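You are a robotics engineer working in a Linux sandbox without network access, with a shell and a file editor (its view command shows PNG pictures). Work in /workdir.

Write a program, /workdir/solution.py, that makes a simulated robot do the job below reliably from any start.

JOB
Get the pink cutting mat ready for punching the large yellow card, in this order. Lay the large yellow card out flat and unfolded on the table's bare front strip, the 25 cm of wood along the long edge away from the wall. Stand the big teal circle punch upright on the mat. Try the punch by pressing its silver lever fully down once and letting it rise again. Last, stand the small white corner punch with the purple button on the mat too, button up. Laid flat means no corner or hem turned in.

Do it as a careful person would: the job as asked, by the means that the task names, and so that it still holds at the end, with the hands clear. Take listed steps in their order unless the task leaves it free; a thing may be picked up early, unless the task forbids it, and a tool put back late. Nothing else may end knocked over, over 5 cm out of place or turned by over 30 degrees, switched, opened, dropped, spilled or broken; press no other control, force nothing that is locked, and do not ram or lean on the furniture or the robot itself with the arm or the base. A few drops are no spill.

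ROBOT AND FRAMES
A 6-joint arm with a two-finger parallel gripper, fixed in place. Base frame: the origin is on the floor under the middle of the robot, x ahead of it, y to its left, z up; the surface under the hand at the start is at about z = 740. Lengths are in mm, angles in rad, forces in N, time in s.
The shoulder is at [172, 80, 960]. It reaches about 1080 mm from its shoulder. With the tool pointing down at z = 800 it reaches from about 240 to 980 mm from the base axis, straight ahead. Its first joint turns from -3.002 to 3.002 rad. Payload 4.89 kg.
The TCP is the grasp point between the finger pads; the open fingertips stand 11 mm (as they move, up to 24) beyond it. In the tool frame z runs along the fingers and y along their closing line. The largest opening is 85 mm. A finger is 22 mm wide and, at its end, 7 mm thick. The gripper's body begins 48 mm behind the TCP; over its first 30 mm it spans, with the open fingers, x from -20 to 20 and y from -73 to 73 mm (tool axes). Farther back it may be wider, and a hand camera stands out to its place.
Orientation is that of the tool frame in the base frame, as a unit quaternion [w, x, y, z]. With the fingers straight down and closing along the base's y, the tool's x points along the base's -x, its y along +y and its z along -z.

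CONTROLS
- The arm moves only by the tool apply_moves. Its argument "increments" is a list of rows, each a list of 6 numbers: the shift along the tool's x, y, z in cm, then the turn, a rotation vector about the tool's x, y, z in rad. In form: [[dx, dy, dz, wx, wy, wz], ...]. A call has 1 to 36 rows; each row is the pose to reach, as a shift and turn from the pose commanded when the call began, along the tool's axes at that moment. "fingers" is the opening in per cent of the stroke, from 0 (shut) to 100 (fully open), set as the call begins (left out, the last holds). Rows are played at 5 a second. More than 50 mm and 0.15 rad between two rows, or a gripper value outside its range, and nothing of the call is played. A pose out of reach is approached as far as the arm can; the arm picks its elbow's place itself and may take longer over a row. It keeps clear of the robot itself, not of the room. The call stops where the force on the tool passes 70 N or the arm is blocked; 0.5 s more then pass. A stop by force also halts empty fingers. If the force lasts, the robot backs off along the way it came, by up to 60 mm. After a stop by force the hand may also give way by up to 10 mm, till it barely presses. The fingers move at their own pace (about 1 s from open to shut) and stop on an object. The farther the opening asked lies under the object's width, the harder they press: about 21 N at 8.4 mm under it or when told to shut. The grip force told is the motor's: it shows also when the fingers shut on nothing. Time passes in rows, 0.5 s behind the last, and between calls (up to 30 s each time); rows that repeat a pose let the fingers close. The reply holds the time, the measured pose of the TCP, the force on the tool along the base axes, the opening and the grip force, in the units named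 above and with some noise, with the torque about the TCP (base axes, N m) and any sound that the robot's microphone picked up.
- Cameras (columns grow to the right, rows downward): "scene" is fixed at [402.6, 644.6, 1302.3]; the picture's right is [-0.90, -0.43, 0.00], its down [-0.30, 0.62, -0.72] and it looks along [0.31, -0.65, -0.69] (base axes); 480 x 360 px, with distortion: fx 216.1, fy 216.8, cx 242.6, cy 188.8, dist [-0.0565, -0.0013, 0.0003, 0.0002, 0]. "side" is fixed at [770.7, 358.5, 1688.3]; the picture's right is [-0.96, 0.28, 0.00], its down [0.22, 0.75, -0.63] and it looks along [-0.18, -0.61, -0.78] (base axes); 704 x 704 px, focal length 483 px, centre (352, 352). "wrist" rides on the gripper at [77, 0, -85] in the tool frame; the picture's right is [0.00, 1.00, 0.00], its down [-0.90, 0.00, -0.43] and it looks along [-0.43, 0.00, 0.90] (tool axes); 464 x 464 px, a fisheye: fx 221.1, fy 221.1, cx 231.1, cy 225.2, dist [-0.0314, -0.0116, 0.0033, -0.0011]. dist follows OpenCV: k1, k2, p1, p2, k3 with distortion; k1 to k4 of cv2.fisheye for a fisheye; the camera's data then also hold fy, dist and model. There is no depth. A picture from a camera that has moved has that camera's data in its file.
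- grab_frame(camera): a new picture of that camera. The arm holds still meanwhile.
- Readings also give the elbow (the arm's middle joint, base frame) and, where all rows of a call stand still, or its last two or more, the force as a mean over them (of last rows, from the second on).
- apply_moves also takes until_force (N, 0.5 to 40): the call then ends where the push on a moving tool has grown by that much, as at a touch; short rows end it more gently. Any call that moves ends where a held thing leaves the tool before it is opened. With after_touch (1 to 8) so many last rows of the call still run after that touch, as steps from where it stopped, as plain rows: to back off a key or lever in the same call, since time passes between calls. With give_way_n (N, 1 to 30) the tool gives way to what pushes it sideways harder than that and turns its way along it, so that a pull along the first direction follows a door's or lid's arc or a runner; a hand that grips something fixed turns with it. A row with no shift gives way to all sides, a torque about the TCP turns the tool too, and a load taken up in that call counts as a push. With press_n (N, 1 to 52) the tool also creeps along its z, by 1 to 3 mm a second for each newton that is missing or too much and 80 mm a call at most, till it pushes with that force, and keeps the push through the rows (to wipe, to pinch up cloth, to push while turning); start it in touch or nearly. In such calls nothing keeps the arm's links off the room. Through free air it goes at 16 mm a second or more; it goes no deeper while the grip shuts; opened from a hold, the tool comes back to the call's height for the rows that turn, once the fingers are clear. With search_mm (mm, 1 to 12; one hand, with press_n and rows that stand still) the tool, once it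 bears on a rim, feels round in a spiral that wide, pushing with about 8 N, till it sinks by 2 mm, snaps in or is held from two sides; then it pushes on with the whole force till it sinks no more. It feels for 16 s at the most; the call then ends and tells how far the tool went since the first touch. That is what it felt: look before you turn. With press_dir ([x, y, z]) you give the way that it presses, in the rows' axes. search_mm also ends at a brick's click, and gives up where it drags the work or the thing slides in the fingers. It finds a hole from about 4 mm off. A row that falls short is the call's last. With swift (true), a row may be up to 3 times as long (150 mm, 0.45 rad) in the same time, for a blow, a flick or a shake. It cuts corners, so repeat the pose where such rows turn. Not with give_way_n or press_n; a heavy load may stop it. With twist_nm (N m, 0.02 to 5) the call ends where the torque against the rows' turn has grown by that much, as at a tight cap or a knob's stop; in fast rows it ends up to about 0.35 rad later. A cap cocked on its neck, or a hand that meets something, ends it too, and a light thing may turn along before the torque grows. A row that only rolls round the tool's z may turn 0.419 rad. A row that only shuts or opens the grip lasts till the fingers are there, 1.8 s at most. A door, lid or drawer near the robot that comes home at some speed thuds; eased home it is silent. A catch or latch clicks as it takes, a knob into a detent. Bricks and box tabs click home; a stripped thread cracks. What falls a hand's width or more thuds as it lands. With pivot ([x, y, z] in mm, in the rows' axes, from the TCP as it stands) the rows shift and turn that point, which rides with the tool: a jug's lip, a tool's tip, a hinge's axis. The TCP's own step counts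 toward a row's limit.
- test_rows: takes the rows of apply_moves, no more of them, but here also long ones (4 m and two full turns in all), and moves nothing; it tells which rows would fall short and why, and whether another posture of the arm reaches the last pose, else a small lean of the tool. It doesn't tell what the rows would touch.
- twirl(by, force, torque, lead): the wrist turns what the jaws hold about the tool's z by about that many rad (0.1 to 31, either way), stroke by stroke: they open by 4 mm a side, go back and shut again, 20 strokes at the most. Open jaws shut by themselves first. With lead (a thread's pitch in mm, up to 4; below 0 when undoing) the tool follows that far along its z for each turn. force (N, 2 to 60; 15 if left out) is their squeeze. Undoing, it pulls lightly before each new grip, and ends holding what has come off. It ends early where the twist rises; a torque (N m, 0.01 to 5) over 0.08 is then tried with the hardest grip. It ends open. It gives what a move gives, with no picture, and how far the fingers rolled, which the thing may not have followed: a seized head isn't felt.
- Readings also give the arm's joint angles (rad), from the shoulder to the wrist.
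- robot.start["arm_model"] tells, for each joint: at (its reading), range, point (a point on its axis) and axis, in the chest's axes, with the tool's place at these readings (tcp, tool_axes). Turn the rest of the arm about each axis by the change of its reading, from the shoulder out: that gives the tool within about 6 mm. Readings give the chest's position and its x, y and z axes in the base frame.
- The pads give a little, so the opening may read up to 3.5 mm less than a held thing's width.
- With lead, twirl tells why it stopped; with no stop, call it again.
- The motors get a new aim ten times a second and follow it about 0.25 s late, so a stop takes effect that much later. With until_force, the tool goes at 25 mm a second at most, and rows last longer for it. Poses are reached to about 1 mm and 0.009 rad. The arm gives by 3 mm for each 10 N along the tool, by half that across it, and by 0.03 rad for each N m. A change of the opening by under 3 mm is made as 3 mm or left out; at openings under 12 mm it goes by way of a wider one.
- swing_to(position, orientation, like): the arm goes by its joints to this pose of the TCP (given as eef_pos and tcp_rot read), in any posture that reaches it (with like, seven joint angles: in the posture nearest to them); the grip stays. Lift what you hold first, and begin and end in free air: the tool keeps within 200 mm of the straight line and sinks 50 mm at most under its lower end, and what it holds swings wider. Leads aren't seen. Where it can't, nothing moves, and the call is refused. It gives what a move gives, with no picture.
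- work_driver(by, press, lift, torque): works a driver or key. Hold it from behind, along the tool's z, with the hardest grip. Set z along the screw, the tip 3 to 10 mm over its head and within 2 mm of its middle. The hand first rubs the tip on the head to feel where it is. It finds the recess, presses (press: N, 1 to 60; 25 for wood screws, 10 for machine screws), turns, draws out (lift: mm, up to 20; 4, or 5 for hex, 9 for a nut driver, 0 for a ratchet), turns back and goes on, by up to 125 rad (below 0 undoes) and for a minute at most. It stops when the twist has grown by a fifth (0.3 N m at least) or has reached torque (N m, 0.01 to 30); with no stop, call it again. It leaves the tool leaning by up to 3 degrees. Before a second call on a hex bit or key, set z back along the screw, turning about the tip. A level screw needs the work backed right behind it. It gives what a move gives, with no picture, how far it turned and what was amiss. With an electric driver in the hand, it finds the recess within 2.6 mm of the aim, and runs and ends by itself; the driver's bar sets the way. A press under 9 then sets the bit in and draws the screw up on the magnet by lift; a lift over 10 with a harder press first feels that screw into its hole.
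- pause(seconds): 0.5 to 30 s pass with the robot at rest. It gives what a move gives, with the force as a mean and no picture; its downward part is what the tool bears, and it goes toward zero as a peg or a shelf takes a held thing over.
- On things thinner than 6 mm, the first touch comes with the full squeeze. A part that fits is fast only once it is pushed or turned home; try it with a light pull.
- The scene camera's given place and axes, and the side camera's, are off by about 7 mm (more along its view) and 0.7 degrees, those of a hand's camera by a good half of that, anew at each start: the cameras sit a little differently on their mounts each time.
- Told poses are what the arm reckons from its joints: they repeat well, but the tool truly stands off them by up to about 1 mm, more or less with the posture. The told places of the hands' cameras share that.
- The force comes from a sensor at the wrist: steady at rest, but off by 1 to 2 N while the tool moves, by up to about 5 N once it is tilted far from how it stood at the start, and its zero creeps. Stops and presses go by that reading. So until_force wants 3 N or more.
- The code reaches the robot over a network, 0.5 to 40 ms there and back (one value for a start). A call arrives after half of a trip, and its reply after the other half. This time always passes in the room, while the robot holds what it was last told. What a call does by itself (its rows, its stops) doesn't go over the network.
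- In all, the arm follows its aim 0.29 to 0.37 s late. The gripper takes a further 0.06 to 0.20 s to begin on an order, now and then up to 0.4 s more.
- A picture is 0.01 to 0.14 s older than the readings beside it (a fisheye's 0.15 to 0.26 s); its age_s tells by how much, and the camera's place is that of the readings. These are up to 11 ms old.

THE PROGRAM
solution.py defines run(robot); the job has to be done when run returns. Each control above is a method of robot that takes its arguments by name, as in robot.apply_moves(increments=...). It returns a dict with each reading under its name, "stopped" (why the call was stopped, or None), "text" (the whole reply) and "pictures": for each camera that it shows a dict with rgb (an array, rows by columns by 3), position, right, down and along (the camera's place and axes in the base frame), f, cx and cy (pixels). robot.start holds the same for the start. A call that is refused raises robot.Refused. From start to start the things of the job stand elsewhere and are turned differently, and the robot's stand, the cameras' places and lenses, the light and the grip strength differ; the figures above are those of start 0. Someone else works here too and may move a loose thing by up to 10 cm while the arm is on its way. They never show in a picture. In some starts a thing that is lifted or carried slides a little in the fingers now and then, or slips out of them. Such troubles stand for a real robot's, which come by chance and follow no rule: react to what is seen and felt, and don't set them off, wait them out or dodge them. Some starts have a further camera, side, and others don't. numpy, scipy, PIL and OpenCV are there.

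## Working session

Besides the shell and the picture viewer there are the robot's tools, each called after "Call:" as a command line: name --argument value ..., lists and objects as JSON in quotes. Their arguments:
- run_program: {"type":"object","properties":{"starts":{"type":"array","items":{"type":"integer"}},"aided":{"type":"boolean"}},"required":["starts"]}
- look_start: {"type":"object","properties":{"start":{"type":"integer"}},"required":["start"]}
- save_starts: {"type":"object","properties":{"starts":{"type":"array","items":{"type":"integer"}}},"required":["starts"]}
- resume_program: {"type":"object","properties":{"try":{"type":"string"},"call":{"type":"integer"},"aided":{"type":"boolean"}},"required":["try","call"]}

Start 0 reads:
clock: 0.0
eef_pos: [505.3, -394.8, 1123.1]
tcp_rot: [0.0, 0.0, 1.0, 0.0]
force: [0.0, 0.0, 0.0]
torque: [0.0, 0.0, 0.0]
finger_gap: 85.3
finger_force: 0.0
joint angles: [-0.953, 0.208, 0.0, 1.391, 1.599, 1.571, -0.951]
elbow: [117.0, -67.9, 1375.9]
chest position: [-0.1, 0.0, 960.0]
chest axes: [[1.0, -0.0002, 0.0], [0.0002, 1.0, 0.0], [0.0, 0.0, 1.0]]
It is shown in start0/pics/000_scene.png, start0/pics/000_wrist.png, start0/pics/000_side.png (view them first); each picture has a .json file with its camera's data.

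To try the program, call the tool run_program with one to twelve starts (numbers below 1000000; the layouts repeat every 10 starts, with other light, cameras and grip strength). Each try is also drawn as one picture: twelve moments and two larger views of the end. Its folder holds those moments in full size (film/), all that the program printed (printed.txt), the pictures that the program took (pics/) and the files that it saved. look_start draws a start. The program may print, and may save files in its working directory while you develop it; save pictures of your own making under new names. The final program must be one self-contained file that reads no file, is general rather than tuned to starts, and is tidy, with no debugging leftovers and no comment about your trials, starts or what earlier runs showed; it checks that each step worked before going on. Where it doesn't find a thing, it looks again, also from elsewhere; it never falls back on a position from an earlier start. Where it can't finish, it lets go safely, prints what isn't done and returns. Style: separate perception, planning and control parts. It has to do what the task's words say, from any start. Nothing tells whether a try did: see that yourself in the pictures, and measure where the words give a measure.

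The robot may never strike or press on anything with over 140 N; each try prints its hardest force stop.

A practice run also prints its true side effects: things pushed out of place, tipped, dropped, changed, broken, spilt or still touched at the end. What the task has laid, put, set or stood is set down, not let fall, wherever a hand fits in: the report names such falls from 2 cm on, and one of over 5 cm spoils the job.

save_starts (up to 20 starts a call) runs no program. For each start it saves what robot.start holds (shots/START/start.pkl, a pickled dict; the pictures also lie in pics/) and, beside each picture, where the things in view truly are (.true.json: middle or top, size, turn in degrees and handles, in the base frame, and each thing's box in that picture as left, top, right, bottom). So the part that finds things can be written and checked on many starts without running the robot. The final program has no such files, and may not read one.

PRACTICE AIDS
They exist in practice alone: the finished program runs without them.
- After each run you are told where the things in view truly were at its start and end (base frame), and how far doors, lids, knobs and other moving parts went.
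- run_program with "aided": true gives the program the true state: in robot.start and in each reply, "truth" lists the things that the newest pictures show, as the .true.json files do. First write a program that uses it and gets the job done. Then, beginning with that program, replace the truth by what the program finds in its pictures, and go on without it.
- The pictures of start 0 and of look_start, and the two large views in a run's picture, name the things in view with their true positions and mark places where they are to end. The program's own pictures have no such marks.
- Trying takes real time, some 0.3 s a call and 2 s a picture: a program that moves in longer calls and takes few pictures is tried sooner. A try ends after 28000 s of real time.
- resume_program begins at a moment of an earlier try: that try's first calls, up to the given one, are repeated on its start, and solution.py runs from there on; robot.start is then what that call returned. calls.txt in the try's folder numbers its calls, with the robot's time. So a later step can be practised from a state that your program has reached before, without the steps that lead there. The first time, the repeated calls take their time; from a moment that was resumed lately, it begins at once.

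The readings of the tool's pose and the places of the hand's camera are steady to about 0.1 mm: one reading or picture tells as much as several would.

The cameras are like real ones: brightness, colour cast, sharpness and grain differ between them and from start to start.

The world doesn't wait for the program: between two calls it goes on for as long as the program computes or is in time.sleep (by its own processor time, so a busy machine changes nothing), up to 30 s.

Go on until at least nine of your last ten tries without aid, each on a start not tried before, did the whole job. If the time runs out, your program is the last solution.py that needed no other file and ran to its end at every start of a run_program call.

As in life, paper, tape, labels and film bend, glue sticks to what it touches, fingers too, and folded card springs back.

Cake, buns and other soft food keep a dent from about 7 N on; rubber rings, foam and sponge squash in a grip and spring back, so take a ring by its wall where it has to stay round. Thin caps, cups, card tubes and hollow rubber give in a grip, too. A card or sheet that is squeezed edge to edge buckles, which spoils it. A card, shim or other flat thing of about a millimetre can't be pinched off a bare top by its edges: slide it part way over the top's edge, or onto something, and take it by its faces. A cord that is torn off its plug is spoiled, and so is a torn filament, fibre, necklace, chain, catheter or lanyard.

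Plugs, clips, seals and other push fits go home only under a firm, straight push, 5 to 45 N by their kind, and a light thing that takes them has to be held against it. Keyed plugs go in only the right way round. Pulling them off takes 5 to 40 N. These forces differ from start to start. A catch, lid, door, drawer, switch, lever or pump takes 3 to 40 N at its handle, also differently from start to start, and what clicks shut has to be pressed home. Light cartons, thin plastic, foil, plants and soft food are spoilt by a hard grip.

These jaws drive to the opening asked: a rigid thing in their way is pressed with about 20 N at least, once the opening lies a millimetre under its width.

```bash
cd /workdir; ls -laR . | head -50; cat start0/pics/*.json; nproc; free -g; python3 -c "import cv2, scipy, numpy; print(cv2.__version__, scipy.__version__, numpy.__version__)"
```

```text
.:
total 16
drwxr-xr-x  4 agent agent 4096 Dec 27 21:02 .
drwxr-xr-x 22 root  root  4096 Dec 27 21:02 ..
drwxr-xr-x  2 agent agent 4096 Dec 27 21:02 pics
drwxr-xr-x  3 agent agent 4096 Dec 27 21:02 start0

./pics:
total 8
drwxr-xr-x 2 agent agent 4096 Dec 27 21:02 .
drwxr-xr-x 4 agent agent 4096 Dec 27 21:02 ..

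./start0:
total 12
drwxr-xr-x 3 agent agent 4096 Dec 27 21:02 .
drwxr-xr-x 4 agent agent 4096 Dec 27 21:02 ..
drwxr-xr-x 2 agent agent 4096 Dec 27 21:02 pics

./start0/pics:
total 1304
drwxr-xr-x 2 agent agent   4096 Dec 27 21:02 .
drwxr-xr-x 3 agent agent   4096 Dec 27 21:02 ..
-rw-r--r-- 1 agent agent    276 Jan  1  1970 000_scene.json
-rw-r--r-- 1 agent agent 259390 Jan  1  1970 000_scene.png
-rw-r--r-- 1 agent agent    195 Jan  1  1970 000_side.json
-rw-r--r-- 1 agent agent 756135 Jan  1  1970 000_side.png
-rw-r--r-- 1 agent agent    269 Jan  1  1970 000_wrist.json
-rw-r--r-- 1 agent agent 293524 Jan  1  1970 000_wrist.png
{"position": [402.6, 644.6, 1302.3], "right": [-0.9016, -0.4325, 0.0], "down": [-0.2979, 0.6211, -0.7249], "along": [0.3135, -0.6536, -0.6888], "f": 216.1, "cx": 242.6, "cy": 188.8, "fy": 216.8, "dist": [-0.0565, -0.0013, 0.0003, 0.0002, 0], "model": "radial", "age_s": 0.026}{"position": [770.7, 358.5, 1688.3], "right": [-0.9606, 0.2781, 0.0], "down": [0.2157, 0.7452, -0.631], "along": [-0.1755, -0.6061, -0.7758], "f": 483.2, "cx": 352.0, "cy": 352.0, "age_s": 0.022}{"position": [428.7, -394.2, 1208.8], "right": [-0.0, 1.0, 0.0014], "down": [0.9027, -0.0006, 0.4305], "along": [0.4305, 0.0014, -0.9027], "f": 221.1, "cx": 231.1, "cy": 225.2, "fy": 221.1, "dist": [-0.0314, -0.0116, 0.0033, -0.0011], "model": "fisheye", "age_s": 0.21}2
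               total        used        free      shared  buff/cache   available
Mem:               3           0           3           0           0           3
Swap:              0           0           0
4.12.0 1.16.1 2.3.5
```

View /workdir/start0/pics/000_scene.png

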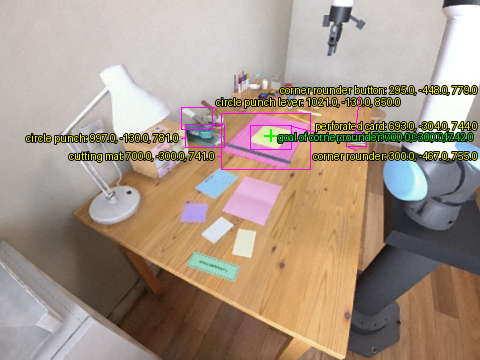

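View /workdir/start0/pics/000_wrist.png

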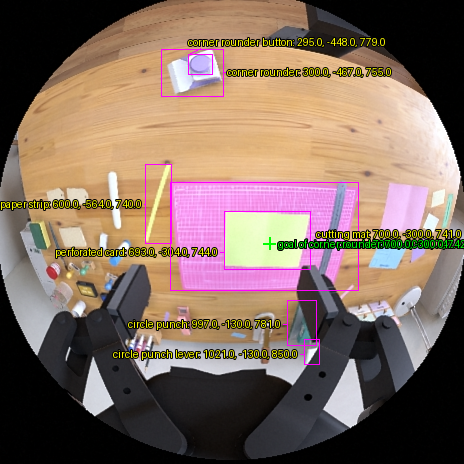

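View /workdir/start0/pics/000_side.png

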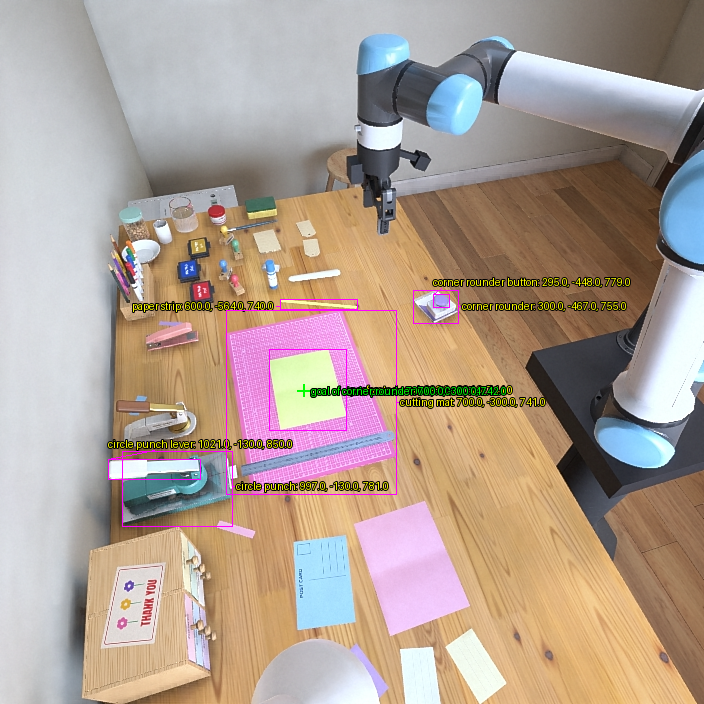

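Call:
save_starts --starts '[0,1,2,3,4,5,6,7,8,9,10,11,12,13,14,15,16,17,18,19]'

```text
shots/0: start.pkl, pics/000_scene.true.json, pics/000_wrist.true.json, pics/000_side.true.json
shots/1: start.pkl, pics/000_scene.true.json, pics/000_wrist.true.json, pics/000_side.true.json
shots/2: start.pkl, pics/000_scene.true.json, pics/000_wrist.true.json, pics/000_side.true.json
shots/3: start.pkl, pics/000_scene.true.json, pics/000_wrist.true.json, pics/000_side.true.json
shots/4: start.pkl, pics/000_scene.true.json, pics/000_wrist.true.json, pics/000_side.true.json
shots/5: start.pkl, pics/000_scene.true.json, pics/000_wrist.true.json, pics/000_side.true.json
shots/6: start.pkl, pics/000_scene.true.json, pics/000_wrist.true.json, pics/000_side.true.json
shots/7: start.pkl, pics/000_scene.true.json, pics/000_wrist.true.json, pics/000_side.true.json
shots/8: start.pkl, pics/000_scene.true.json, pics/000_wrist.true.json, pics/000_side.true.json
shots/9: start.pkl, pics/000_scene.true.json, pics/000_wrist.true.json, pics/000_side.true.json
shots/10: start.pkl, pics/000_scene.true.json, pics/000_wrist.true.json, pics/000_side.true.json
shots/11: start.pkl, pics/000_scene.true.json, pics/000_wrist.true.json, pics/000_side.true.json
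shots/12: start.pkl, pics/000_scene.true.json, pics/000_wrist.true.json, pics/000_side.true.json
shots/13: start.pkl, pics/000_scene.true.json, pics/000_wrist.true.json, pics/000_side.true.json
shots/14: start.pkl, pics/000_scene.true.json, pics/000_wrist.true.json, pics/000_side.true.json
shots/15: start.pkl, pics/000_scene.true.json, pics/000_wrist.true.json, pics/000_side.true.json
shots/16: start.pkl, pics/000_scene.true.json, pics/000_wrist.true.json, pics/000_side.true.json
shots/17: start.pkl, pics/000_scene.true.json, pics/000_wrist.true.json, pics/000_side.true.json
shots/18: start.pkl, pics/000_scene.true.json, pics/000_wrist.true.json, pics/000_side.true.json
shots/19: start.pkl, pics/000_scene.true.json, pics/000_wrist.true.json, pics/000_side.true.json
```

```bash
cd /workdir; ls shots/0 shots/0/pics; cat shots/0/pics/000_side.true.json; echo; python3 -c "
import pickle
d=pickle.load(open('shots/0/start.pkl','rb'))
for k,v in d.items():
    if k=='pictures':
        for c,p in v.items(): print(c,{a:(b if a!='rgb' else b.shape) for a,b in p.items()})
    else: print(k,v)
"
```

```text
shots/0:
pics
start.pkl

shots/0/pics:
000_scene.json
000_scene.png
000_scene.true.json
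000_side.json
000_side.png
000_side.true.json
000_wrist.json
000_wrist.png
000_wrist.true.json
{"time_s": 0.0, "things": [{"name": "perforated card", "centre": [693.0, -304.0, 744.0], "corners": [[772.0, -207.0, 742.0], [622.0, -201.0, 742.0], [614.0, -401.0, 742.0], [764.0, -407.0, 742.0]], "top_z": 745.0, "own_corners": [[622.0, -201.0, 742.0], [614.0, -401.0, 742.0], [764.0, -407.0, 742.0], [772.0, -207.0, 742.0]], "lies_open": 1.0, "box": [269, 349, 346, 430]}, {"name": "table front strip", "top": [360.0, -300.0, 740.0], "size": [1440.0, 230.0], "yaw": -90.0}, {"name": "circle punch", "centre": [997.0, -130.0, 781.0], "size": [100.0, 205.0, 83.0], "yaw": -90.0, "tilt": 0, "foot_top_z": [740.0, 823.0], "box": [122, 451, 232, 526]}, {"name": "pink cutting mat", "top": [700.0, -300.0, 742.0], "size": [420.0, 280.0], "yaw": -90.0}, {"name": "circle punch lever", "centre": [1021.0, -130.0, 850.0], "handles": [[1055.0, -130.0, 865.0]], "moves": "turns", "axis": [0.0, 1.0, 0.0], "pivot": [945.0, -130.0, 816.0], "now": -0.0, "shut_open": [0.0, 24.0], "box": [108, 459, 200, 479]}, {"name": "corner rounder", "centre": [300.0, -467.0, 755.0], "size": [80.0, 100.0, 30.0], "yaw": 15.0, "tilt": 0, "foot_top_z": [740.0, 770.0], "box": [413, 290, 458, 323]}, {"name": "corner rounder button", "centre": [295.0, -448.0, 779.0], "moves": "slides", "axis": [0.0, 0.0, -1.0], "now": -0.0, "shut_open": [0.0, 8.0], "box": [433, 294, 449, 307]}, {"name": "paper strip", "centre": [600.0, -564.0, 740.0], "corners": [[699.0, -601.0, 740.0], [505.0, -519.0, 740.0], [502.0, -528.0, 740.0], [695.0, -610.0, 740.0]], "top_z": 740.0, "own_corners": [[502.0, -528.0, 740.0], [695.0, -610.0, 740.0], [699.0, -601.0, 740.0], [505.0, -519.0, 740.0]], "lies_open": 1.0, "box": [280, 299, 357, 309]}, {"name":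 "cutting mat", "centre": [700.0, -300.0, 741.0], "size": [450.0, 310.0, 2.0], "yaw": -90.0, "tilt": 0, "foot_top_z": [740.0, 742.0], "box": [226, 310, 396, 494]}]}
stopped None
text clock: 0.0
eef_pos: [505.3, -394.8, 1123.1]
tcp_rot: [0.0, 0.0, 1.0, 0.0]
force: [0.0, 0.0, 0.0]
torque: [0.0, 0.0, 0.0]
finger_gap: 85.3
finger_force: 0.0
joint angles: [-0.953, 0.208, 0.0, 1.391, 1.599, 1.571, -0.951]
elbow: [117.0, -67.9, 1375.9]
chest position: [-0.1, 0.0, 960.0]
chest axes: [[1.0, -0.0002, 0.0], [0.0002, 1.0, 0.0], [0.0, 0.0, 1.0]]
clock 0.0
eef_pos [505.3, -394.8, 1123.1]
tcp_rot [0.0, 0.0, 1.0, 0.0]
force [0.0, 0.0, 0.0]
torque [0.0, 0.0, 0.0]
finger_gap 85.3
finger_force 0.0
joint angles [-0.953, 0.208, 0.0, 1.391, 1.599, 1.571, -0.951]
elbow [117.0, -67.9, 1375.9]
chest position [-0.1, 0.0, 960.0]
chest axes [[1.0, -0.0002, 0.0], [0.0002, 1.0, 0.0], [0.0, 0.0, 1.0]]
scene {'position': array([ 402.6,  644.6, 1302.3]), 'right': array([-0.9016, -0.4325,  0.    ]), 'down': array([-0.2979,  0.6211, -0.7249]), 'along': array([ 0.3135, -0.6536, -0.6888]), 'f': 216.1, 'cx': 242.6, 'cy': 188.8, 'fy': 216.8, 'dist': array([-0.0565, -0.0013,  0.0003,  0.0002,  0.    ]), 'model': 'radial', 'age_s': 0.026, 'rgb': (360, 480, 3)}
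wrist {'position': array([ 428.7, -394.2, 1208.8]), 'right': array([-0.    ,  1.    ,  0.0014]), 'down': array([ 9.027e-01, -6.000e-04,  4.305e-01]), 'along': array([ 0.4305,  0.0014, -0.9027]), 'f': 221.1, 'cx': 231.1, 'cy': 225.2, 'fy': 221.1, 'dist': array([-0.0314, -0.0116,  0.0033, -0.0011]), 'model': 'fisheye', 'age_s': 0.21, 'rgb': (464, 464, 3)}
side {'position': array([ 770.7,  358.5, 1688.3]), 'right': array([-0.9606,  0.2781,  0.    ]), 'down': array([ 0.2157,  0.7452, -0.631 ]), 'along': array([-0.1755, -0.6061, -0.7758]), 'f': 483.2, 'cx': 352.0, 'cy': 352.0, 'age_s': 0.022, 'rgb': (704, 704, 3)}
arm_model {'at': [-0.95225, 0.20822, 0.0, 1.39033, 1.59837, 1.5708, -0.95208], 'range': [[-2.96706, 2.96706], [-1.65806, 1.95477], [0.0, 0.0], [0.03491, 2.86234], [-1.15192, 4.76475], [-2.96706, 2.96706], [-3.05433, 3.05433]], 'point': [[60.0, 0.0, 0.0], [172.4, 80.0, 0.0], [172.4, 80.0, 0.0], [116.7, -67.5, 415.8], [343.9, -386.8, 404.9], [447.4, -313.1, 404.9], [505.3, -394.6, 304.9]], 'axis': [[0.0, 0.0, 1.0], [0.8147, 0.5799, 0.0], [0.0, 0.0, 0.0], [0.8147, 0.5799, 0.0], [-0.8147, -0.5799, 0.0], [-0.5799, 0.8147, 0.0002], [-0.0002, 0.0001, -1.0]], 'slides': [False, False, False, False, False, False, False], 'tcp': [505.3, -394.6, 162.9], 'tool_axes': [[-1.0, 0.0002, 0.0002], [0.0002, 1.0, 0.0001], [-0.0002, 0.0001, -1.0]]}
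```

```bash
cd /workdir; cat > summ.py <<'E'
import pickle,json,glob,sys
for s in range(20):
    d=pickle.load(open(f'shots/{s}/start.pkl','rb'))
    T={}
    for f in glob.glob(f'shots/{s}/pics/*.true.json'):
        for t in json.load(open(f))['things']: T[t['name']]=t
    print('---',s,d['eef_pos'],d['tcp_rot'],list(d['pictures']),d['chest position'],d['arm_model']['point'][1],d['joint angles'])
    for n,t in T.items():
        print('   ',n,{k:v for k,v in t.items() if k not in('name','box','own_corners','moves','lies_open','now','tilt')})
E
python3 summ.py | head -130
```

```text
--- 0 [505.3, -394.8, 1123.1] [0.0, 0.0, 1.0, 0.0] ['scene', 'wrist', 'side'] [-0.1, 0.0, 960.0] [172.4, 80.0, 0.0] [-0.953, 0.208, 0.0, 1.391, 1.599, 1.571, -0.951]
    perforated card {'centre': [693.0, -304.0, 744.0], 'corners': [[772.0, -207.0, 742.0], [622.0, -201.0, 742.0], [614.0, -401.0, 742.0], [764.0, -407.0, 742.0]], 'top_z': 745.0}
    table front strip {'top': [360.0, -300.0, 740.0], 'size': [1440.0, 230.0], 'yaw': -90.0}
    circle punch {'centre': [997.0, -130.0, 781.0], 'size': [100.0, 205.0, 83.0], 'yaw': -90.0, 'foot_top_z': [740.0, 823.0]}
    pink cutting mat {'top': [700.0, -300.0, 742.0], 'size': [420.0, 280.0], 'yaw': -90.0}
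    circle punch lever {'centre': [1021.0, -130.0, 850.0], 'handles': [[1055.0, -130.0, 865.0]], 'axis': [0.0, 1.0, 0.0], 'pivot': [945.0, -130.0, 816.0], 'shut_open': [0.0, 24.0]}
    corner rounder {'centre': [300.0, -467.0, 755.0], 'size': [80.0, 100.0, 30.0], 'yaw': 15.0, 'foot_top_z': [740.0, 770.0]}
    corner rounder button {'centre': [295.0, -448.0, 779.0], 'axis': [0.0, 0.0, -1.0], 'shut_open': [0.0, 8.0]}
    paper strip {'centre': [600.0, -564.0, 740.0], 'corners': [[699.0, -601.0, 740.0], [505.0, -519.0, 740.0], [502.0, -528.0, 740.0], [695.0, -610.0, 740.0]], 'top_z': 740.0}
    cutting mat {'centre': [700.0, -300.0, 741.0], 'size': [450.0, 310.0, 2.0], 'yaw': -90.0, 'foot_top_z': [740.0, 742.0]}
--- 1 [266.8, -417.1, 1079.2] [0.0, 0.0, 1.0, 0.0] ['scene', 'wrist', 'side'] [0.1, 0.0, 960.0] [196.1, 23.1, 0.0] [-1.403, -0.098, 0.0, 1.826, 1.73, 1.571, -1.403]
    perforated card {'centre': [693.0, -254.0, 744.0], 'corners': [[772.0, -157.0, 742.0], [622.0, -151.0, 742.0], [614.0, -350.0, 742.0], [764.0, -356.0, 742.0]], 'top_z': 745.0}
    table front strip {'top': [360.0, -250.0, 740.0], 'size': [1440.0, 230.0], 'yaw': -90.0}
    circle punch {'centre': [1014.0, -89.0, 781.0], 'size': [100.0, 205.0, 83.0], 'yaw': -110.0, 'foot_top_z': [740.0, 823.0]}
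    pink cutting mat {'top': [700.0, -250.0, 742.0], 'size': [420.0, 280.0], 'yaw': -90.0}
    circle punch lever {'centre': [1035.0, -97.0, 850.0], 'handles': [[1067.0, -109.0, 865.0]], 'axis': [0.35, 0.94, 0.0], 'pivot': [964.0, -71.0, 816.0], 'shut_open': [0.0, 24.0]}
    corner rounder {'centre': [345.0, -605.0, 755.0], 'size': [80.0, 100.0, 30.0], 'yaw': 164.0, 'foot_top_z': [740.0, 770.0]}
    corner rounder button {'centre': [339.0, -624.0, 779.0], 'axis': [0.0, 0.0, -1.0], 'shut_open': [0.0, 8.0]}
--- 2 [293.1, -493.6, 1048.1] [0.001, -0.001, 1.0, 0.001] ['scene', 'wrist', 'side'] [-0.1, 0.2, 960.0] [195.5, 26.3, 0.0] [-1.379, 0.113, 0.0, 1.693, 1.805, 1.567, -1.382]
    perforated card {'centre': [743.0, -304.0, 744.0], 'corners': [[822.0, -207.0, 742.0], [672.0, -201.0, 742.0], [664.0, -400.0, 742.0], [814.0, -406.0, 742.0]], 'top_z': 745.0}
    table front strip {'top': [410.0, -300.0, 740.0], 'size': [1440.0, 230.0], 'yaw': -90.0}
    circle punch {'centre': [1047.0, -130.0, 781.0], 'size': [100.0, 205.0, 83.0], 'yaw': -90.0, 'foot_top_z': [740.0, 823.0]}
    pink cutting mat {'top': [750.0, -300.0, 742.0], 'size': [420.0, 280.0], 'yaw': -90.0}
    circle punch lever {'centre': [1071.0, -130.0, 850.0], 'handles': [[1105.0, -130.0, 865.0]], 'axis': [0.0, 1.0, 0.0], 'pivot': [995.0, -130.0, 816.0], 'shut_open': [0.0, 24.0]}
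    corner rounder {'centre': [505.0, -441.0, 755.0], 'size': [80.0, 100.0, 30.0], 'yaw': -16.0, 'foot_top_z': [740.0, 770.0]}
    corner rounder button {'centre': [511.0, -422.0, 779.0], 'axis': [0.0, 0.0, -1.0], 'shut_open': [0.0, 8.0]}
--- 3 [607.1, 121.6, 1136.5] [0.001, 0.0, 1.0, 0.0] ['scene', 'wrist', 'side'] [0.0, 0.1, 960.0] [63.1, 138.0, 0.0] [-0.023, 0.122, 0.0, 1.457, 1.581, 1.571, -0.023]
    perforated card {'centre': [545.0, 185.0, 742.0], 'corners': [[623.0, 88.0, 740.0], [617.0, 287.0, 740.0], [467.0, 282.0, 740.0], [474.0, 82.0, 740.0]], 'top_z': 742.0}
    table front strip {'top': [310.0, -250.0, 740.0], 'size': [1440.0, 230.0], 'yaw': -90.0}
    circle punch {'centre': [965.0, -65.0, 781.0], 'size': [100.0, 205.0, 83.0], 'yaw': 2.0, 'foot_top_z': [740.0, 823.0]}
    pink cutting mat {'top': [650.0, -250.0, 742.0], 'size': [420.0, 280.0], 'yaw': -90.0}
    circle punch lever {'centre': [964.0, -41.0, 850.0], 'handles': [[962.0, -8.0, 865.0]], 'axis': [-1.0, -0.04, 0.0], 'pivot': [967.0, -117.0, 816.0], 'shut_open': [0.0, 24.0]}
    corner rounder {'centre': [363.0, -334.0, 755.0], 'size': [80.0, 100.0, 30.0], 'yaw': 98.0, 'foot_top_z': [740.0, 770.0]}
    postcard {'centre': [705.0, 170.0, 740.0], 'corners': [[766.0, 235.0, 740.0], [667.0, 251.0, 740.0], [644.0, 105.0, 742.0], [743.0, 89.0, 740.0]], 'top_z': 742.0}
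    steel ruler {'centre': [651.0, -79.0, 742.0], 'size': [335.0, 25.0, 1.0], 'yaw': 179.0, 'foot_top_z': [742.0, 743.0]}
--- 4 [538.3, -157.2, 1112.4] [0.0, 0.0, 1.0, 0.001] ['scene', 'wrist', 'side'] [-0.1, 0.0, 959.9] [136.5, 114.8, 0.0] [-0.588, -0.014, 0.0, 1.662, 1.648, 1.569, -0.588]
    perforated card {'centre': [743.0, -254.0, 744.0], 'corners': [[822.0, -157.0, 742.0], [672.0, -151.0, 742.0], [664.0, -351.0, 742.0], [814.0, -357.0, 742.0]], 'top_z': 745.0}
    table front strip {'top': [410.0, -250.0, 740.0], 'size': [1440.0, 230.0], 'yaw': -90.0}
    circle punch {'centre': [1047.0, -80.0, 781.0], 'size': [100.0, 205.0, 83.0], 'yaw': -90.0, 'foot_top_z': [740.0, 823.0]}
    pink cutting mat {'top': [750.0, -250.0, 742.0], 'size': [420.0, 280.0], 'yaw': -90.0}
    circle punch lever {'centre': [1071.0, -80.0, 850.0], 'handles': [[1105.0, -80.0, 865.0]], 'axis': [0.0, 1.0, 0.0], 'pivot': [995.0, -80.0, 816.0], 'shut_open': [0.0, 24.0]}
    corner rounder {'centre': [346.0, -607.0, 755.0], 'size': [80.0, 100.0, 30.0], 'yaw': -32.0, 'foot_top_z': [740.0, 770.0]}
    steel ruler {'centre': [751.0, -79.0, 742.0], 'size': [335.0, 25.0, 1.0], 'yaw': 179.0, 'foot_top_z': [742.0, 743.0]}
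    cutting mat {'centre': [750.0, -250.0, 741.0], 'size': [450.0, 310.0, 2.0], 'yaw': -90.0, 'foot_top_z': [740.0, 742.0]}
--- 5 [591.5, -48.2, 1079.8] [0.0, 0.0, 1.0, 0.0] ['scene', 'wrist', 'side'] [0.0, 0.1, 959.8] [106.6, 129.9, 0.0] [-0.344, 0.07, 0.0, 1.66, 1.73, 1.571, -0.344]
    perforated card {'centre': [545.0, 235.0, 742.0], 'corners': [[623.0, 138.0, 740.0], [617.0, 337.0, 740.0], [467.0, 332.0, 740.0], [474.0, 132.0, 740.0]], 'top_z': 742.0}
    table front strip {'top': [310.0, -200.0, 740.0], 'size': [1440.0, 230.0], 'yaw': -90.0}
    circle punch {'centre': [945.0, -29.0, 781.0], 'size': [100.0, 205.0, 83.0], 'yaw': -180.0, 'foot_top_z': [740.0, 823.0]}
    pink cutting mat {'top': [650.0, -200.0, 742.0], 'size': [420.0, 280.0], 'yaw': -90.0}
    circle punch lever {'centre': [945.0, -52.0, 850.0], 'handles': [[946.0, -86.0, 865.0]], 'axis': [1.0, 0.01, 0.0], 'pivot': [945.0, 24.0, 816.0], 'shut_open': [0.0, 24.0]}
    corner rounder {'centre': [341.0, -359.0, 755.0], 'size': [80.0, 100.0, 30.0], 'yaw': -76.0, 'foot_top_z': [740.0, 770.0]}
    steel ruler {'centre': [651.0, -29.0, 742.0], 'size': [335.0, 25.0, 1.0], 'yaw': 179.0, 'foot_top_z': [742.0, 743.0]}
    cutting mat {'centre': [650.0, -200.0, 741.0], 'size': [450.0, 310.0, 2.0], 'yaw': -90.0, 'foot_top_z': [740.0, 742.0]}
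    paper scrap {'centre': [845.0, 85.0, 741.0], 'corners': [[880.0, 71.0, 742.0], [817.0, 111.0, 740.0], [810.0, 99.0, 740.0], [873.0, 59.0, 742.0]], 'top_z': 742.0}
    postcard {'centre': [705.0, 220.0, 740.0], 'corners': [[766.0, 285.0, 740.0], [667.0, 301.0, 740.0], [644.0, 155.0, 742.0], [743.0, 139.0, 740.0]], 'top_z': 742.0}
--- 6 [500.8, -268.9, 1147.6] [0.0, 0.0, 1.0, 0.0] ['scene', 'wrist', 'side'] [-0.0, -0.1, 960.0] [160.0, 95.1, 0.0] [-0.81, 0.016, 0.0, 1.543, 1.559, 1.571, -0.81]
    perforated card {'centre': [743.0, -304.0, 744.0], 'corners': [[822.0, -207.0, 742.0], [672.0, -201.0, 742.0], [664.0, -401.0, 742.0], [814.0, -407.0, 742.0]], 'top_z': 745.0}
    table front strip {'top': [410.0, -300.0, 740.0], 'size': [1440.0, 230.0], 'yaw': -90.0}
    circle punch {'centre': [1047.0, -130.0, 781.0], 'size': [100.0, 205.0, 83.0], 'yaw': -90.0, 'foot_top_z': [740.0, 823.0]}
    pink cutting mat {'top': [750.0, -300.0, 742.0], 'size': [420.0, 280.0], 'yaw': -90.0}
    circle punch lever {'centre': [1071.0, -130.0, 850.0], 'handles': [[1105.0, -130.0, 865.0]], 'axis': [0.0, 1.0, 0.0], 'pivot': [995.0, -130.0, 816.0], 'shut_open': [0.0, 24.0]}
    corner rounder {'centre': [460.0, -504.0, 755.0], 'size': [80.0, 100.0, 30.0], 'yaw': -155.0, 'foot_top_z': [740.0, 770.0]}
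    corner rounder button {'centre': [469.0, -522.0, 779.0], 'axis': [0.0, 0.0, -1.0], 'shut_open': [0.0, 8.0]}
--- 7 [525.6, 55.1, 1129.3] [0.0, 0.0, 1.0, 0.001] ['scene', 'wrist', 'side'] [-0.0, 0.1, 960.0] [83.7, 136.0, 0.0] [-0.173, -0.101, 0.0, 1.702, 1.6, 1.569, -0.173]
    perforated card {'centre': [645.0, 185.0, 742.0], 'corners': [[723.0, 88.0, 740.0], [717.0, 287.0, 740.0], [567.0, 282.0, 740.0], [574.0, 82.0, 740.0]], 'top_z': 742.0}
    table front strip {'top': [410.0, -250.0, 740.0], 'size': [1440.0, 230.0], 'yaw': -90.0}
    circle punch {'centre': [1052.0, -71.0, 781.0], 'size': [100.0, 205.0, 83.0], 'yaw': -90.0, 'foot_top_z': [740.0, 823.0]}
    pink cutting mat {'top': [750.0, -250.0, 742.0], 'size': [420.0, 280.0], 'yaw': -90.0}
    circle punch lever {'centre': [1076.0, -71.0, 850.0], 'handles': [[1110.0, -71.0, 865.0]], 'axis': [-0.01, 1.0, 0.0], 'pivot': [1000.0, -71.0, 816.0], 'shut_open': [0.0, 24.0]}
    corner rounder {'centre': [375.0, -537.0, 755.0], 'size': [80.0, 100.0, 30.0], 'yaw': -161.0, 'foot_top_z': [740.0, 770.0]}
--- 8 [324.9, -402.6, 1048.8] [0.0, 0.0, 1.0, 0.0] ['scene', 'wrist', 'side'] [-0.0, 0.1, 960.1] [191.8, 40.8, 0.0] [-1.271, -0.042, 0.0, 1.855, 1.813, 1.571, -1.271]
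    perforated card {'centre': [693.0, -204.0, 744.0], 'corners': [[772.0, -107.0, 742.0], [622.0, -101.0, 742.0], [614.0, -300.0, 742.0], [764.0, -306.0, 742.0]], 'top_z': 745.0}
    table front strip {'top': [360.0, -200.0, 740.0], 'size': [1440.0, 230.0], 'yaw': -90.0}
    circle punch {'centre': [1023.0, -64.0, 781.0], 'size': [100.0, 205.0, 83.0], 'yaw': 77.0, 'foot_top_z': [740.0, 823.0]}
    pink cutting mat {'top': [700.0, -200.0, 742.0], 'size': [420.0, 280.0], 'yaw': -90.0}
    circle punch lever {'centre': [1001.0, -58.0, 850.0], 'handles': [[968.0, -51.0, 865.0]], 'axis': [-0.22, -0.97, 0.0], 'pivot': [1074.0, -75.0, 816.0], 'shut_open': [0.0, 24.0]}
    corner rounder {'centre': [389.0, -324.0, 755.0], 'size': [80.0, 100.0, 30.0], 'yaw': 97.0, 'foot_top_z': [740.0, 770.0]}
    corner rounder button {'centre': [369.0, -326.0, 779.0], 'axis': [0.0, 0.0, -1.0], 'shut_open': [0.0, 8.0]}
    paper strip {'centre': [600.0, -464.0, 740.0], 'corners': [[699.0, -501.0, 740.0], [506.0, -419.0, 740.0], [502.0, -428.0, 740.0], [695.0, -510.0, 740.0]], 'top_z': 740.0}
    paper folding stick {'centre': [585.0, -575.0, 743.0], 'size': [150.0, 25.0, 7.0], 'yaw': -4.0, 'foot_top_z': [739.0, 748.0]}
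--- 9 [591.8, 96.1, 1047.0] [0.0, 0.0, 1.0, 0.0] ['scene', 'wrist', 'side'] [0.1, -0.1, 960.0] [69.9, 137.6, 0.0] [-0.072, 0.101, 0.0, 1.71, 1.813, 1.571, -0.072]
    perforated card {'centre': [545.0, 135.0, 742.0], 'corners': [[623.0, 38.0, 740.0], [617.0, 237.0, 740.0], [467.0, 232.0, 740.0], [474.0, 32.0, 740.0]], 'top_z': 742.0}
    table front strip {'top': [310.0, -300.0, 740.0], 'size': [1440.0, 230.0], 'yaw': -90.0}
    circle punch {'centre': [951.0, -137.0, 781.0], 'size': [100.0, 205.0, 83.0], 'yaw': -61.0, 'foot_top_z': [740.0, 823.0]}
    pink cutting mat {'top': [650.0, -300.0, 742.0], 'size': [420.0, 280.0], 'yaw': -90.0}
    circle punch lever {'centre': [972.0, -126.0, 850.0], 'handles': [[1001.0, -109.0, 865.0]], 'axis': [-0.49, 0.87, 0.0], 'pivot': [906.0, -163.0, 816.0], 'shut_open': [0.0, 24.0]}
    corner rounder {'centre': [334.0, -814.0, 755.0], 'size': [80.0, 100.0, 30.0], 'yaw': -155.0, 'foot_top_z': [740.0, 770.0]}
    postcard {'centre': [705.0, 120.0, 740.0], 'corners': [[766.0, 185.0, 740.0], [667.0, 201.0, 740.0], [644.0, 55.0, 742.0], [743.0, 39.0, 740.0]], 'top_z': 742.0}
    message slip {'centre': [495.0, 315.0, 740.0], 'corners': [[533.0, 278.0, 740.0], [511.0, 365.0, 740.0], [457.0, 352.0, 740.0], [479.0, 265.0, 742.0]], 'top_z': 742.0}
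    paper square {'centre': [695.0, 285.0, 740.0], 'corners': [[748.0, 265.0, 740.0], [715.0, 338.0, 740.0], [642.0, 305.0, 740.0], [675.0, 232.0, 742.0]], 'top_z': 742.0}
    steel ruler {'centre': [651.0, -129.0, 742.0], 'size': [335.0, 25.0, 1.0], 'yaw': 179.0, 'foot_top_z': [742.0, 743.0]}
    paper scrap {'centre': [845.0, -15.0, 741.0], 'corners': [[880.0, -29.0, 742.0], [817.0, 11.0, 740.0], [810.0, -1.0, 740.0], [873.0, -41.0, 742.0]], 'top_z': 742.0}
    finished thank-you card {'centre': [985.0, 110.0, 884.0], 'corners': [[1032.0, 157.0, 884.0], [959.0, 171.0, 884.0], [938.0, 63.0, 886.0], [1011.0, 49.0, 884.0]], 'top_z': 886.0}
    stars drawer {'centre': [972.0, 61.0, 850.0], 'handles': [[901.0, 61.0, 855.0]], 'axis': [-1.0, 0.0, 0.0], 'shut_open': [0.0, 100.0]}
    hearts drawer {'centre': [972.0, 158.0, 850.0], 'handles': [[901.0, 158.0, 855.0]], 'axis': [-1.0, 0.0, 0.0], 'shut_open': [0.0, 100.0]}
--- 10 [477.8, -77.5, 1052.7] [0.0, 0.0, 1.0, 0.0] ['scene', 'wrist', 'side'] [0.0, 0.1, 960.1] [126.7, 120.8, 0.0] [-0.504, -0.188, 0.0, 1.972, 1.782, 1.571, -0.504]
    perforated card {'centre': [595.0, 135.0, 742.0], 'corners': [[673.0, 38.0, 740.0], [666.0, 237.0, 740.0], [517.0, 232.0, 740.0], [524.0, 33.0, 740.0]], 'top_z': 742.0}
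    table front strip {'top': [360.0, -300.0, 740.0], 'size': [1440.0, 230.0], 'yaw': -90.0}
    circle punch {'centre': [997.0, -130.0, 781.0], 'size': [100.0, 205.0, 83.0], 'yaw': -90.0, 'foot_top_z': [740.0, 823.0]}
    pink cutting mat {'top': [700.0, -300.0, 742.0], 'size': [420.0, 280.0], 'yaw': -90.0}
    circle punch lever {'centre': [1021.0, -130.0, 850.0], 'handles': [[1055.0, -130.0, 865.0]], 'axis': [0.0, 1.0, 0.0], 'pivot': [945.0, -130.0, 816.0], 'shut_open': [0.0, 24.0]}
    corner rounder {'centre': [301.0, -467.0, 755.0], 'size': [80.0, 100.0, 30.0], 'yaw': 15.0, 'foot_top_z': [740.0, 770.0]}
    steel ruler {'centre': [701.0, -129.0, 742.0], 'size': [335.0, 25.0, 1.0], 'yaw': 179.0, 'foot_top_z': [742.0, 743.0]}
    cutting mat {'centre': [700.0, -300.0, 741.0], 'size': [450.0, 310.0, 2.0], 'yaw': -90.0, 'foot_top_z': [740.0, 742.0]}
--- 11 [474.0, -350.2, 1126.6] [0.001, 0.0, 1.0, -0.001] ['scene', 'wrist', 'side'] [0.1, 0.1, 959.9] [172.4, 80.1, 0.0] [-0.951, 0.079, 0.0, 1.532, 1.613, 1.571, -0.951]
    perforated card {'centre': [693.0, -254.0, 744.0], 'corners': [[772.0, -157.0, 742.0], [622.0, -151.0, 742.0], [614.0, -351.0, 742.0], [764.0, -357.0, 742.0]], 'top_z': 745.0}
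    table front strip {'top': [360.0, -250.0, 740.0], 'size': [1440.0, 230.0], 'yaw': -90.0}
    circle punch {'centre': [1013.0, -89.0, 781.0], 'size': [100.0, 205.0, 83.0], 'yaw': -110.0, 'foot_top_z': [740.0, 823.0]}
    pink cutting mat {'top': [700.0, -250.0, 742.0], 'size': [420.0, 280.0], 'yaw': -90.0}
    circle punch lever {'centre': [1035.0, -97.0, 850.0], 'handles': [[1067.0, -109.0, 865.0]], 'axis': [0.35, 0.94, 0.0], 'pivot': [964.0, -71.0, 816.0], 'shut_open': [0.0, 24.0]}
    corner rounder {'centre': [344.0, -605.0, 755.0], 'size': [80.0, 100.0, 30.0], 'yaw': 164.0, 'foot_top_z': [740.0, 770.0]}
    paper strip {'centre': [600.0, -514.0, 740.0], 'corners': [[699.0, -551.0, 740.0], [505.0, -469.0, 740.0], [502.0, -478.0, 740.0], [695.0, -560.0, 740.0]], 'top_z': 740.0}
--- 12 [269.8, -491.2, 1143.6] [0.0, 0.0, 1.0, 0.0] ['scene', 'wrist', 'side'] [0.1, -0.0, 959.9] [196.4, 20.6, 0.0] [-1.421, 0.059, 0.0, 1.508, 1.567, 1.571, -1.421]
    perforated card {'centre': [743.0, -304.0, 744.0], 'corners': [[822.0, -207.0, 742.0], [672.0, -201.0, 742.0], [664.0, -400.0, 742.0], [814.0, -406.0, 742.0]], 'top_z': 745.0}
    table front strip {'top': [410.0, -300.0, 740.0], 'size': [1440.0, 230.0], 'yaw': -90.0}
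    circle punch {'centre': [1047.0, -130.0, 781.0], 'size': [100.0, 205.0, 83.0], 'yaw': -90.0, 'foot_top_z': [740.0, 823.0]}
    pink cutting mat {'top': [750.0, -300.0, 742.0], 'size': [420.0, 280.0], 'yaw': -90.0}
    circle punch lever {'centre': [1071.0, -130.0, 850.0], 'handles': [[1105.0, -130.0, 865.0]], 'axis': [0.0, 1.0, 0.0], 'pivot': [995.0, -130.0, 816.0], 'shut_open': [0.0, 24.0]}
    corner rounder {'centre': [505.0, -441.0, 755.0], 'size': [80.0, 100.0, 30.0], 'yaw': -16.0, 'foot_top_z': [740.0, 770.0]}
    corner rounder button {'centre': [511.0, -422.0, 779.0], 'axis': [0.0, 0.0, -1.0], 'shut_open': [0.0, 8.0]}
--- 13 [493.4, -237.5, 1076.0] [0.0, 0.0, 1.0, -0.001] ['scene', 'wrist', 'side'] [-0.0, -0.0, 960.2] [156.6, 98.6, 0.0] [-0.775, -0.026, 0.0, 1.768, 1.744, 1.573, -0.775]
    perforated card {'centre': [643.0, -254.0, 744.0], 'corners': [[722.0, -157.0, 742.0], [572.0, -151.0, 742.0], [564.0, -351.0, 742.0], [714.0, -357.0, 742.0]], 'top_z': 745.0}
    table front strip {'top': [310.0, -250.0, 740.0], 'size': [1440.0, 230.0], 'yaw': -90.0}
    circle punch {'centre': [965.0, -65.0, 781.0], 'size': [100.0, 205.0, 83.0], 'yaw': 2.0, 'foot_top_z': [740.0, 823.0]}
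    pink cutting mat {'top': [650.0, -250.0, 742.0], 'size': [420.0, 280.0], 'yaw': -90.0}
    circle punch lever {'centre': [964.0, -41.0, 850.0], 'handles': [[962.0, -8.0, 865.0]], 'axis': [-1.0, -0.04, 0.0], 'pivot': [967.0, -117.0, 816.0], 'shut_open': [0.0, 24.0]}
    corner rounder {'centre': [363.0, -334.0, 755.0], 'size': [80.0, 100.0, 30.0], 'yaw': 98.0, 'foot_top_z': [740.0, 770.0]}
    corner rounder button {'centre': [343.0, -337.0, 779.0], 'axis': [0.0, 0.0, -1.0], 'shut_open': [0.0, 8.0]}
    cutting mat {'centre': [650.0, -250.0, 741.0], 'size': [450.0, 310.0, 2.0], 'yaw': -90.0, 'foot_top_z': [740.0, 742.0]}
    steel ruler {'centre': [651.0, -79.0, 742.0], 'size': [335.0, 25.0, 1.0], 'yaw': 179.0, 'foot_top_z': [742.0, 743.0]}Exception ignored on flushing sys.stdout:
BrokenPipeError: [Errno 32] Broken pipe
```

```bash
cd /workdir; python3 summ.py | tail -n +128 | grep -E "^---|perforated|circle punch \{|corner rounder \{|pink"; python3 -c "
import cv2,numpy as np
ims=[cv2.imread(f'shots/{s}/pics/000_side.png') for s in range(20)]
for k in range(0,12,4):
  cv2.imwrite(f'm_side{k}.png',np.vstack([np.hstack(ims[k:k+2]),np.hstack(ims[k+2:k+4])]))
"
```

```text
--- 14 [433.0, -436.6, 1088.3] [0.0, 0.0, 1.0, 0.0] ['scene', 'wrist', 'side'] [0.1, -0.1, 960.1] [182.9, 62.7, 0.0] [-1.1, 0.164, 0.0, 1.531, 1.695, 1.571, -1.1]
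    perforated card {'centre': [743.0, -254.0, 744.0], 'corners': [[822.0, -157.0, 742.0], [672.0, -151.0, 742.0], [664.0, -350.0, 742.0], [814.0, -356.0, 742.0]], 'top_z': 745.0}
    circle punch {'centre': [1047.0, -80.0, 781.0], 'size': [100.0, 205.0, 83.0], 'yaw': -90.0, 'foot_top_z': [740.0, 823.0]}
    pink cutting mat {'top': [750.0, -250.0, 742.0], 'size': [420.0, 280.0], 'yaw': -90.0}
    corner rounder {'centre': [346.0, -607.0, 755.0], 'size': [80.0, 100.0, 30.0], 'yaw': -32.0, 'foot_top_z': [740.0, 770.0]}
--- 15 [312.3, -442.6, 1094.3] [0.0, 0.0, 1.0, 0.0] ['scene', 'wrist', 'side'] [0.0, 0.1, 959.9] [193.6, 34.5, 0.0] [-1.318, 0.007, 0.0, 1.689, 1.695, 1.571, -1.319]
    perforated card {'centre': [643.0, -204.0, 744.0], 'corners': [[722.0, -107.0, 742.0], [572.0, -101.0, 742.0], [564.0, -300.0, 742.0], [714.0, -306.0, 742.0]], 'top_z': 745.0}
    circle punch {'centre': [945.0, -28.0, 781.0], 'size': [100.0, 205.0, 83.0], 'yaw': -180.0, 'foot_top_z': [740.0, 823.0]}
    pink cutting mat {'top': [650.0, -200.0, 742.0], 'size': [420.0, 280.0], 'yaw': -90.0}
    corner rounder {'centre': [341.0, -358.0, 755.0], 'size': [80.0, 100.0, 30.0], 'yaw': -76.0, 'foot_top_z': [740.0, 770.0]}
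--- 16 [559.4, 36.9, 1147.8] [0.0, 0.0, 1.0, 0.0] ['scene', 'wrist', 'side'] [-0.1, -0.0, 959.9] [87.1, 135.3, 0.0] [-0.197, -0.023, 0.0, 1.581, 1.559, 1.571, -0.197]
    perforated card {'centre': [645.0, 135.0, 742.0], 'corners': [[723.0, 38.0, 740.0], [716.0, 237.0, 740.0], [567.0, 232.0, 740.0], [574.0, 33.0, 740.0]], 'top_z': 742.0}
    circle punch {'centre': [1047.0, -130.0, 781.0], 'size': [100.0, 205.0, 83.0], 'yaw': -90.0, 'foot_top_z': [740.0, 823.0]}
    pink cutting mat {'top': [750.0, -300.0, 742.0], 'size': [420.0, 280.0], 'yaw': -90.0}
    corner rounder {'centre': [460.0, -504.0, 755.0], 'size': [80.0, 100.0, 30.0], 'yaw': -155.0, 'foot_top_z': [740.0, 770.0]}
--- 17 [280.8, -353.7, 1084.9] [0.0, 0.0, 1.0, 0.0] ['scene', 'wrist', 'side'] [-0.0, -0.2, 960.1] [194.3, 31.6, 0.0] [-1.34, -0.223, 0.0, 1.916, 1.691, 1.571, -1.34]
    perforated card {'centre': [743.0, -254.0, 744.0], 'corners': [[822.0, -157.0, 742.0], [672.0, -151.0, 742.0], [664.0, -350.0, 742.0], [814.0, -356.0, 742.0]], 'top_z': 745.0}
    circle punch {'centre': [1052.0, -71.0, 781.0], 'size': [100.0, 205.0, 83.0], 'yaw': -90.0, 'foot_top_z': [740.0, 823.0]}
    pink cutting mat {'top': [750.0, -250.0, 742.0], 'size': [420.0, 280.0], 'yaw': -90.0}
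    corner rounder {'centre': [375.0, -537.0, 755.0], 'size': [80.0, 100.0, 30.0], 'yaw': -161.0, 'foot_top_z': [740.0, 770.0]}
--- 18 [375.8, -349.4, 1049.4] [0.001, 0.0, 1.0, 0.0] ['scene', 'wrist', 'side'] [0.2, -0.1, 960.1] [184.5, 59.5, 0.0] [-1.126, -0.07, 0.0, 1.878, 1.81, 1.569, -1.126]
    perforated card {'centre': [693.0, -204.0, 744.0], 'corners': [[772.0, -107.0, 742.0], [622.0, -101.0, 742.0], [614.0, -300.0, 742.0], [764.0, -306.0, 742.0]], 'top_z': 745.0}
    circle punch {'centre': [1023.0, -64.0, 781.0], 'size': [100.0, 205.0, 83.0], 'yaw': 77.0, 'foot_top_z': [740.0, 823.0]}
    pink cutting mat {'top': [700.0, -200.0, 742.0], 'size': [420.0, 280.0], 'yaw': -90.0}
    corner rounder {'centre': [389.0, -324.0, 755.0], 'size': [80.0, 100.0, 30.0], 'yaw': 97.0, 'foot_top_z': [740.0, 770.0]}
--- 19 [560.8, -2.9, 1047.8] [0.0, 0.0, 1.0, 0.0] ['scene', 'wrist', 'side'] [0.1, 0.1, 960.0] [97.7, 132.8, 0.0] [-0.276, 0.005, 0.0, 1.812, 1.817, 1.571, -0.276]
    perforated card {'centre': [545.0, 135.0, 742.0], 'corners': [[623.0, 38.0, 740.0], [616.0, 237.0, 740.0], [467.0, 232.0, 740.0], [474.0, 33.0, 740.0]], 'top_z': 742.0}
    circle punch {'centre': [951.0, -137.0, 781.0], 'size': [100.0, 205.0, 83.0], 'yaw': -61.0, 'foot_top_z': [740.0, 823.0]}
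    pink cutting mat {'top': [650.0, -300.0, 742.0], 'size': [420.0, 280.0], 'yaw': -90.0}
    corner rounder {'centre': [334.0, -814.0, 755.0], 'size': [80.0, 100.0, 30.0], 'yaw': -155.0, 'foot_top_z': [740.0, 770.0]}
```

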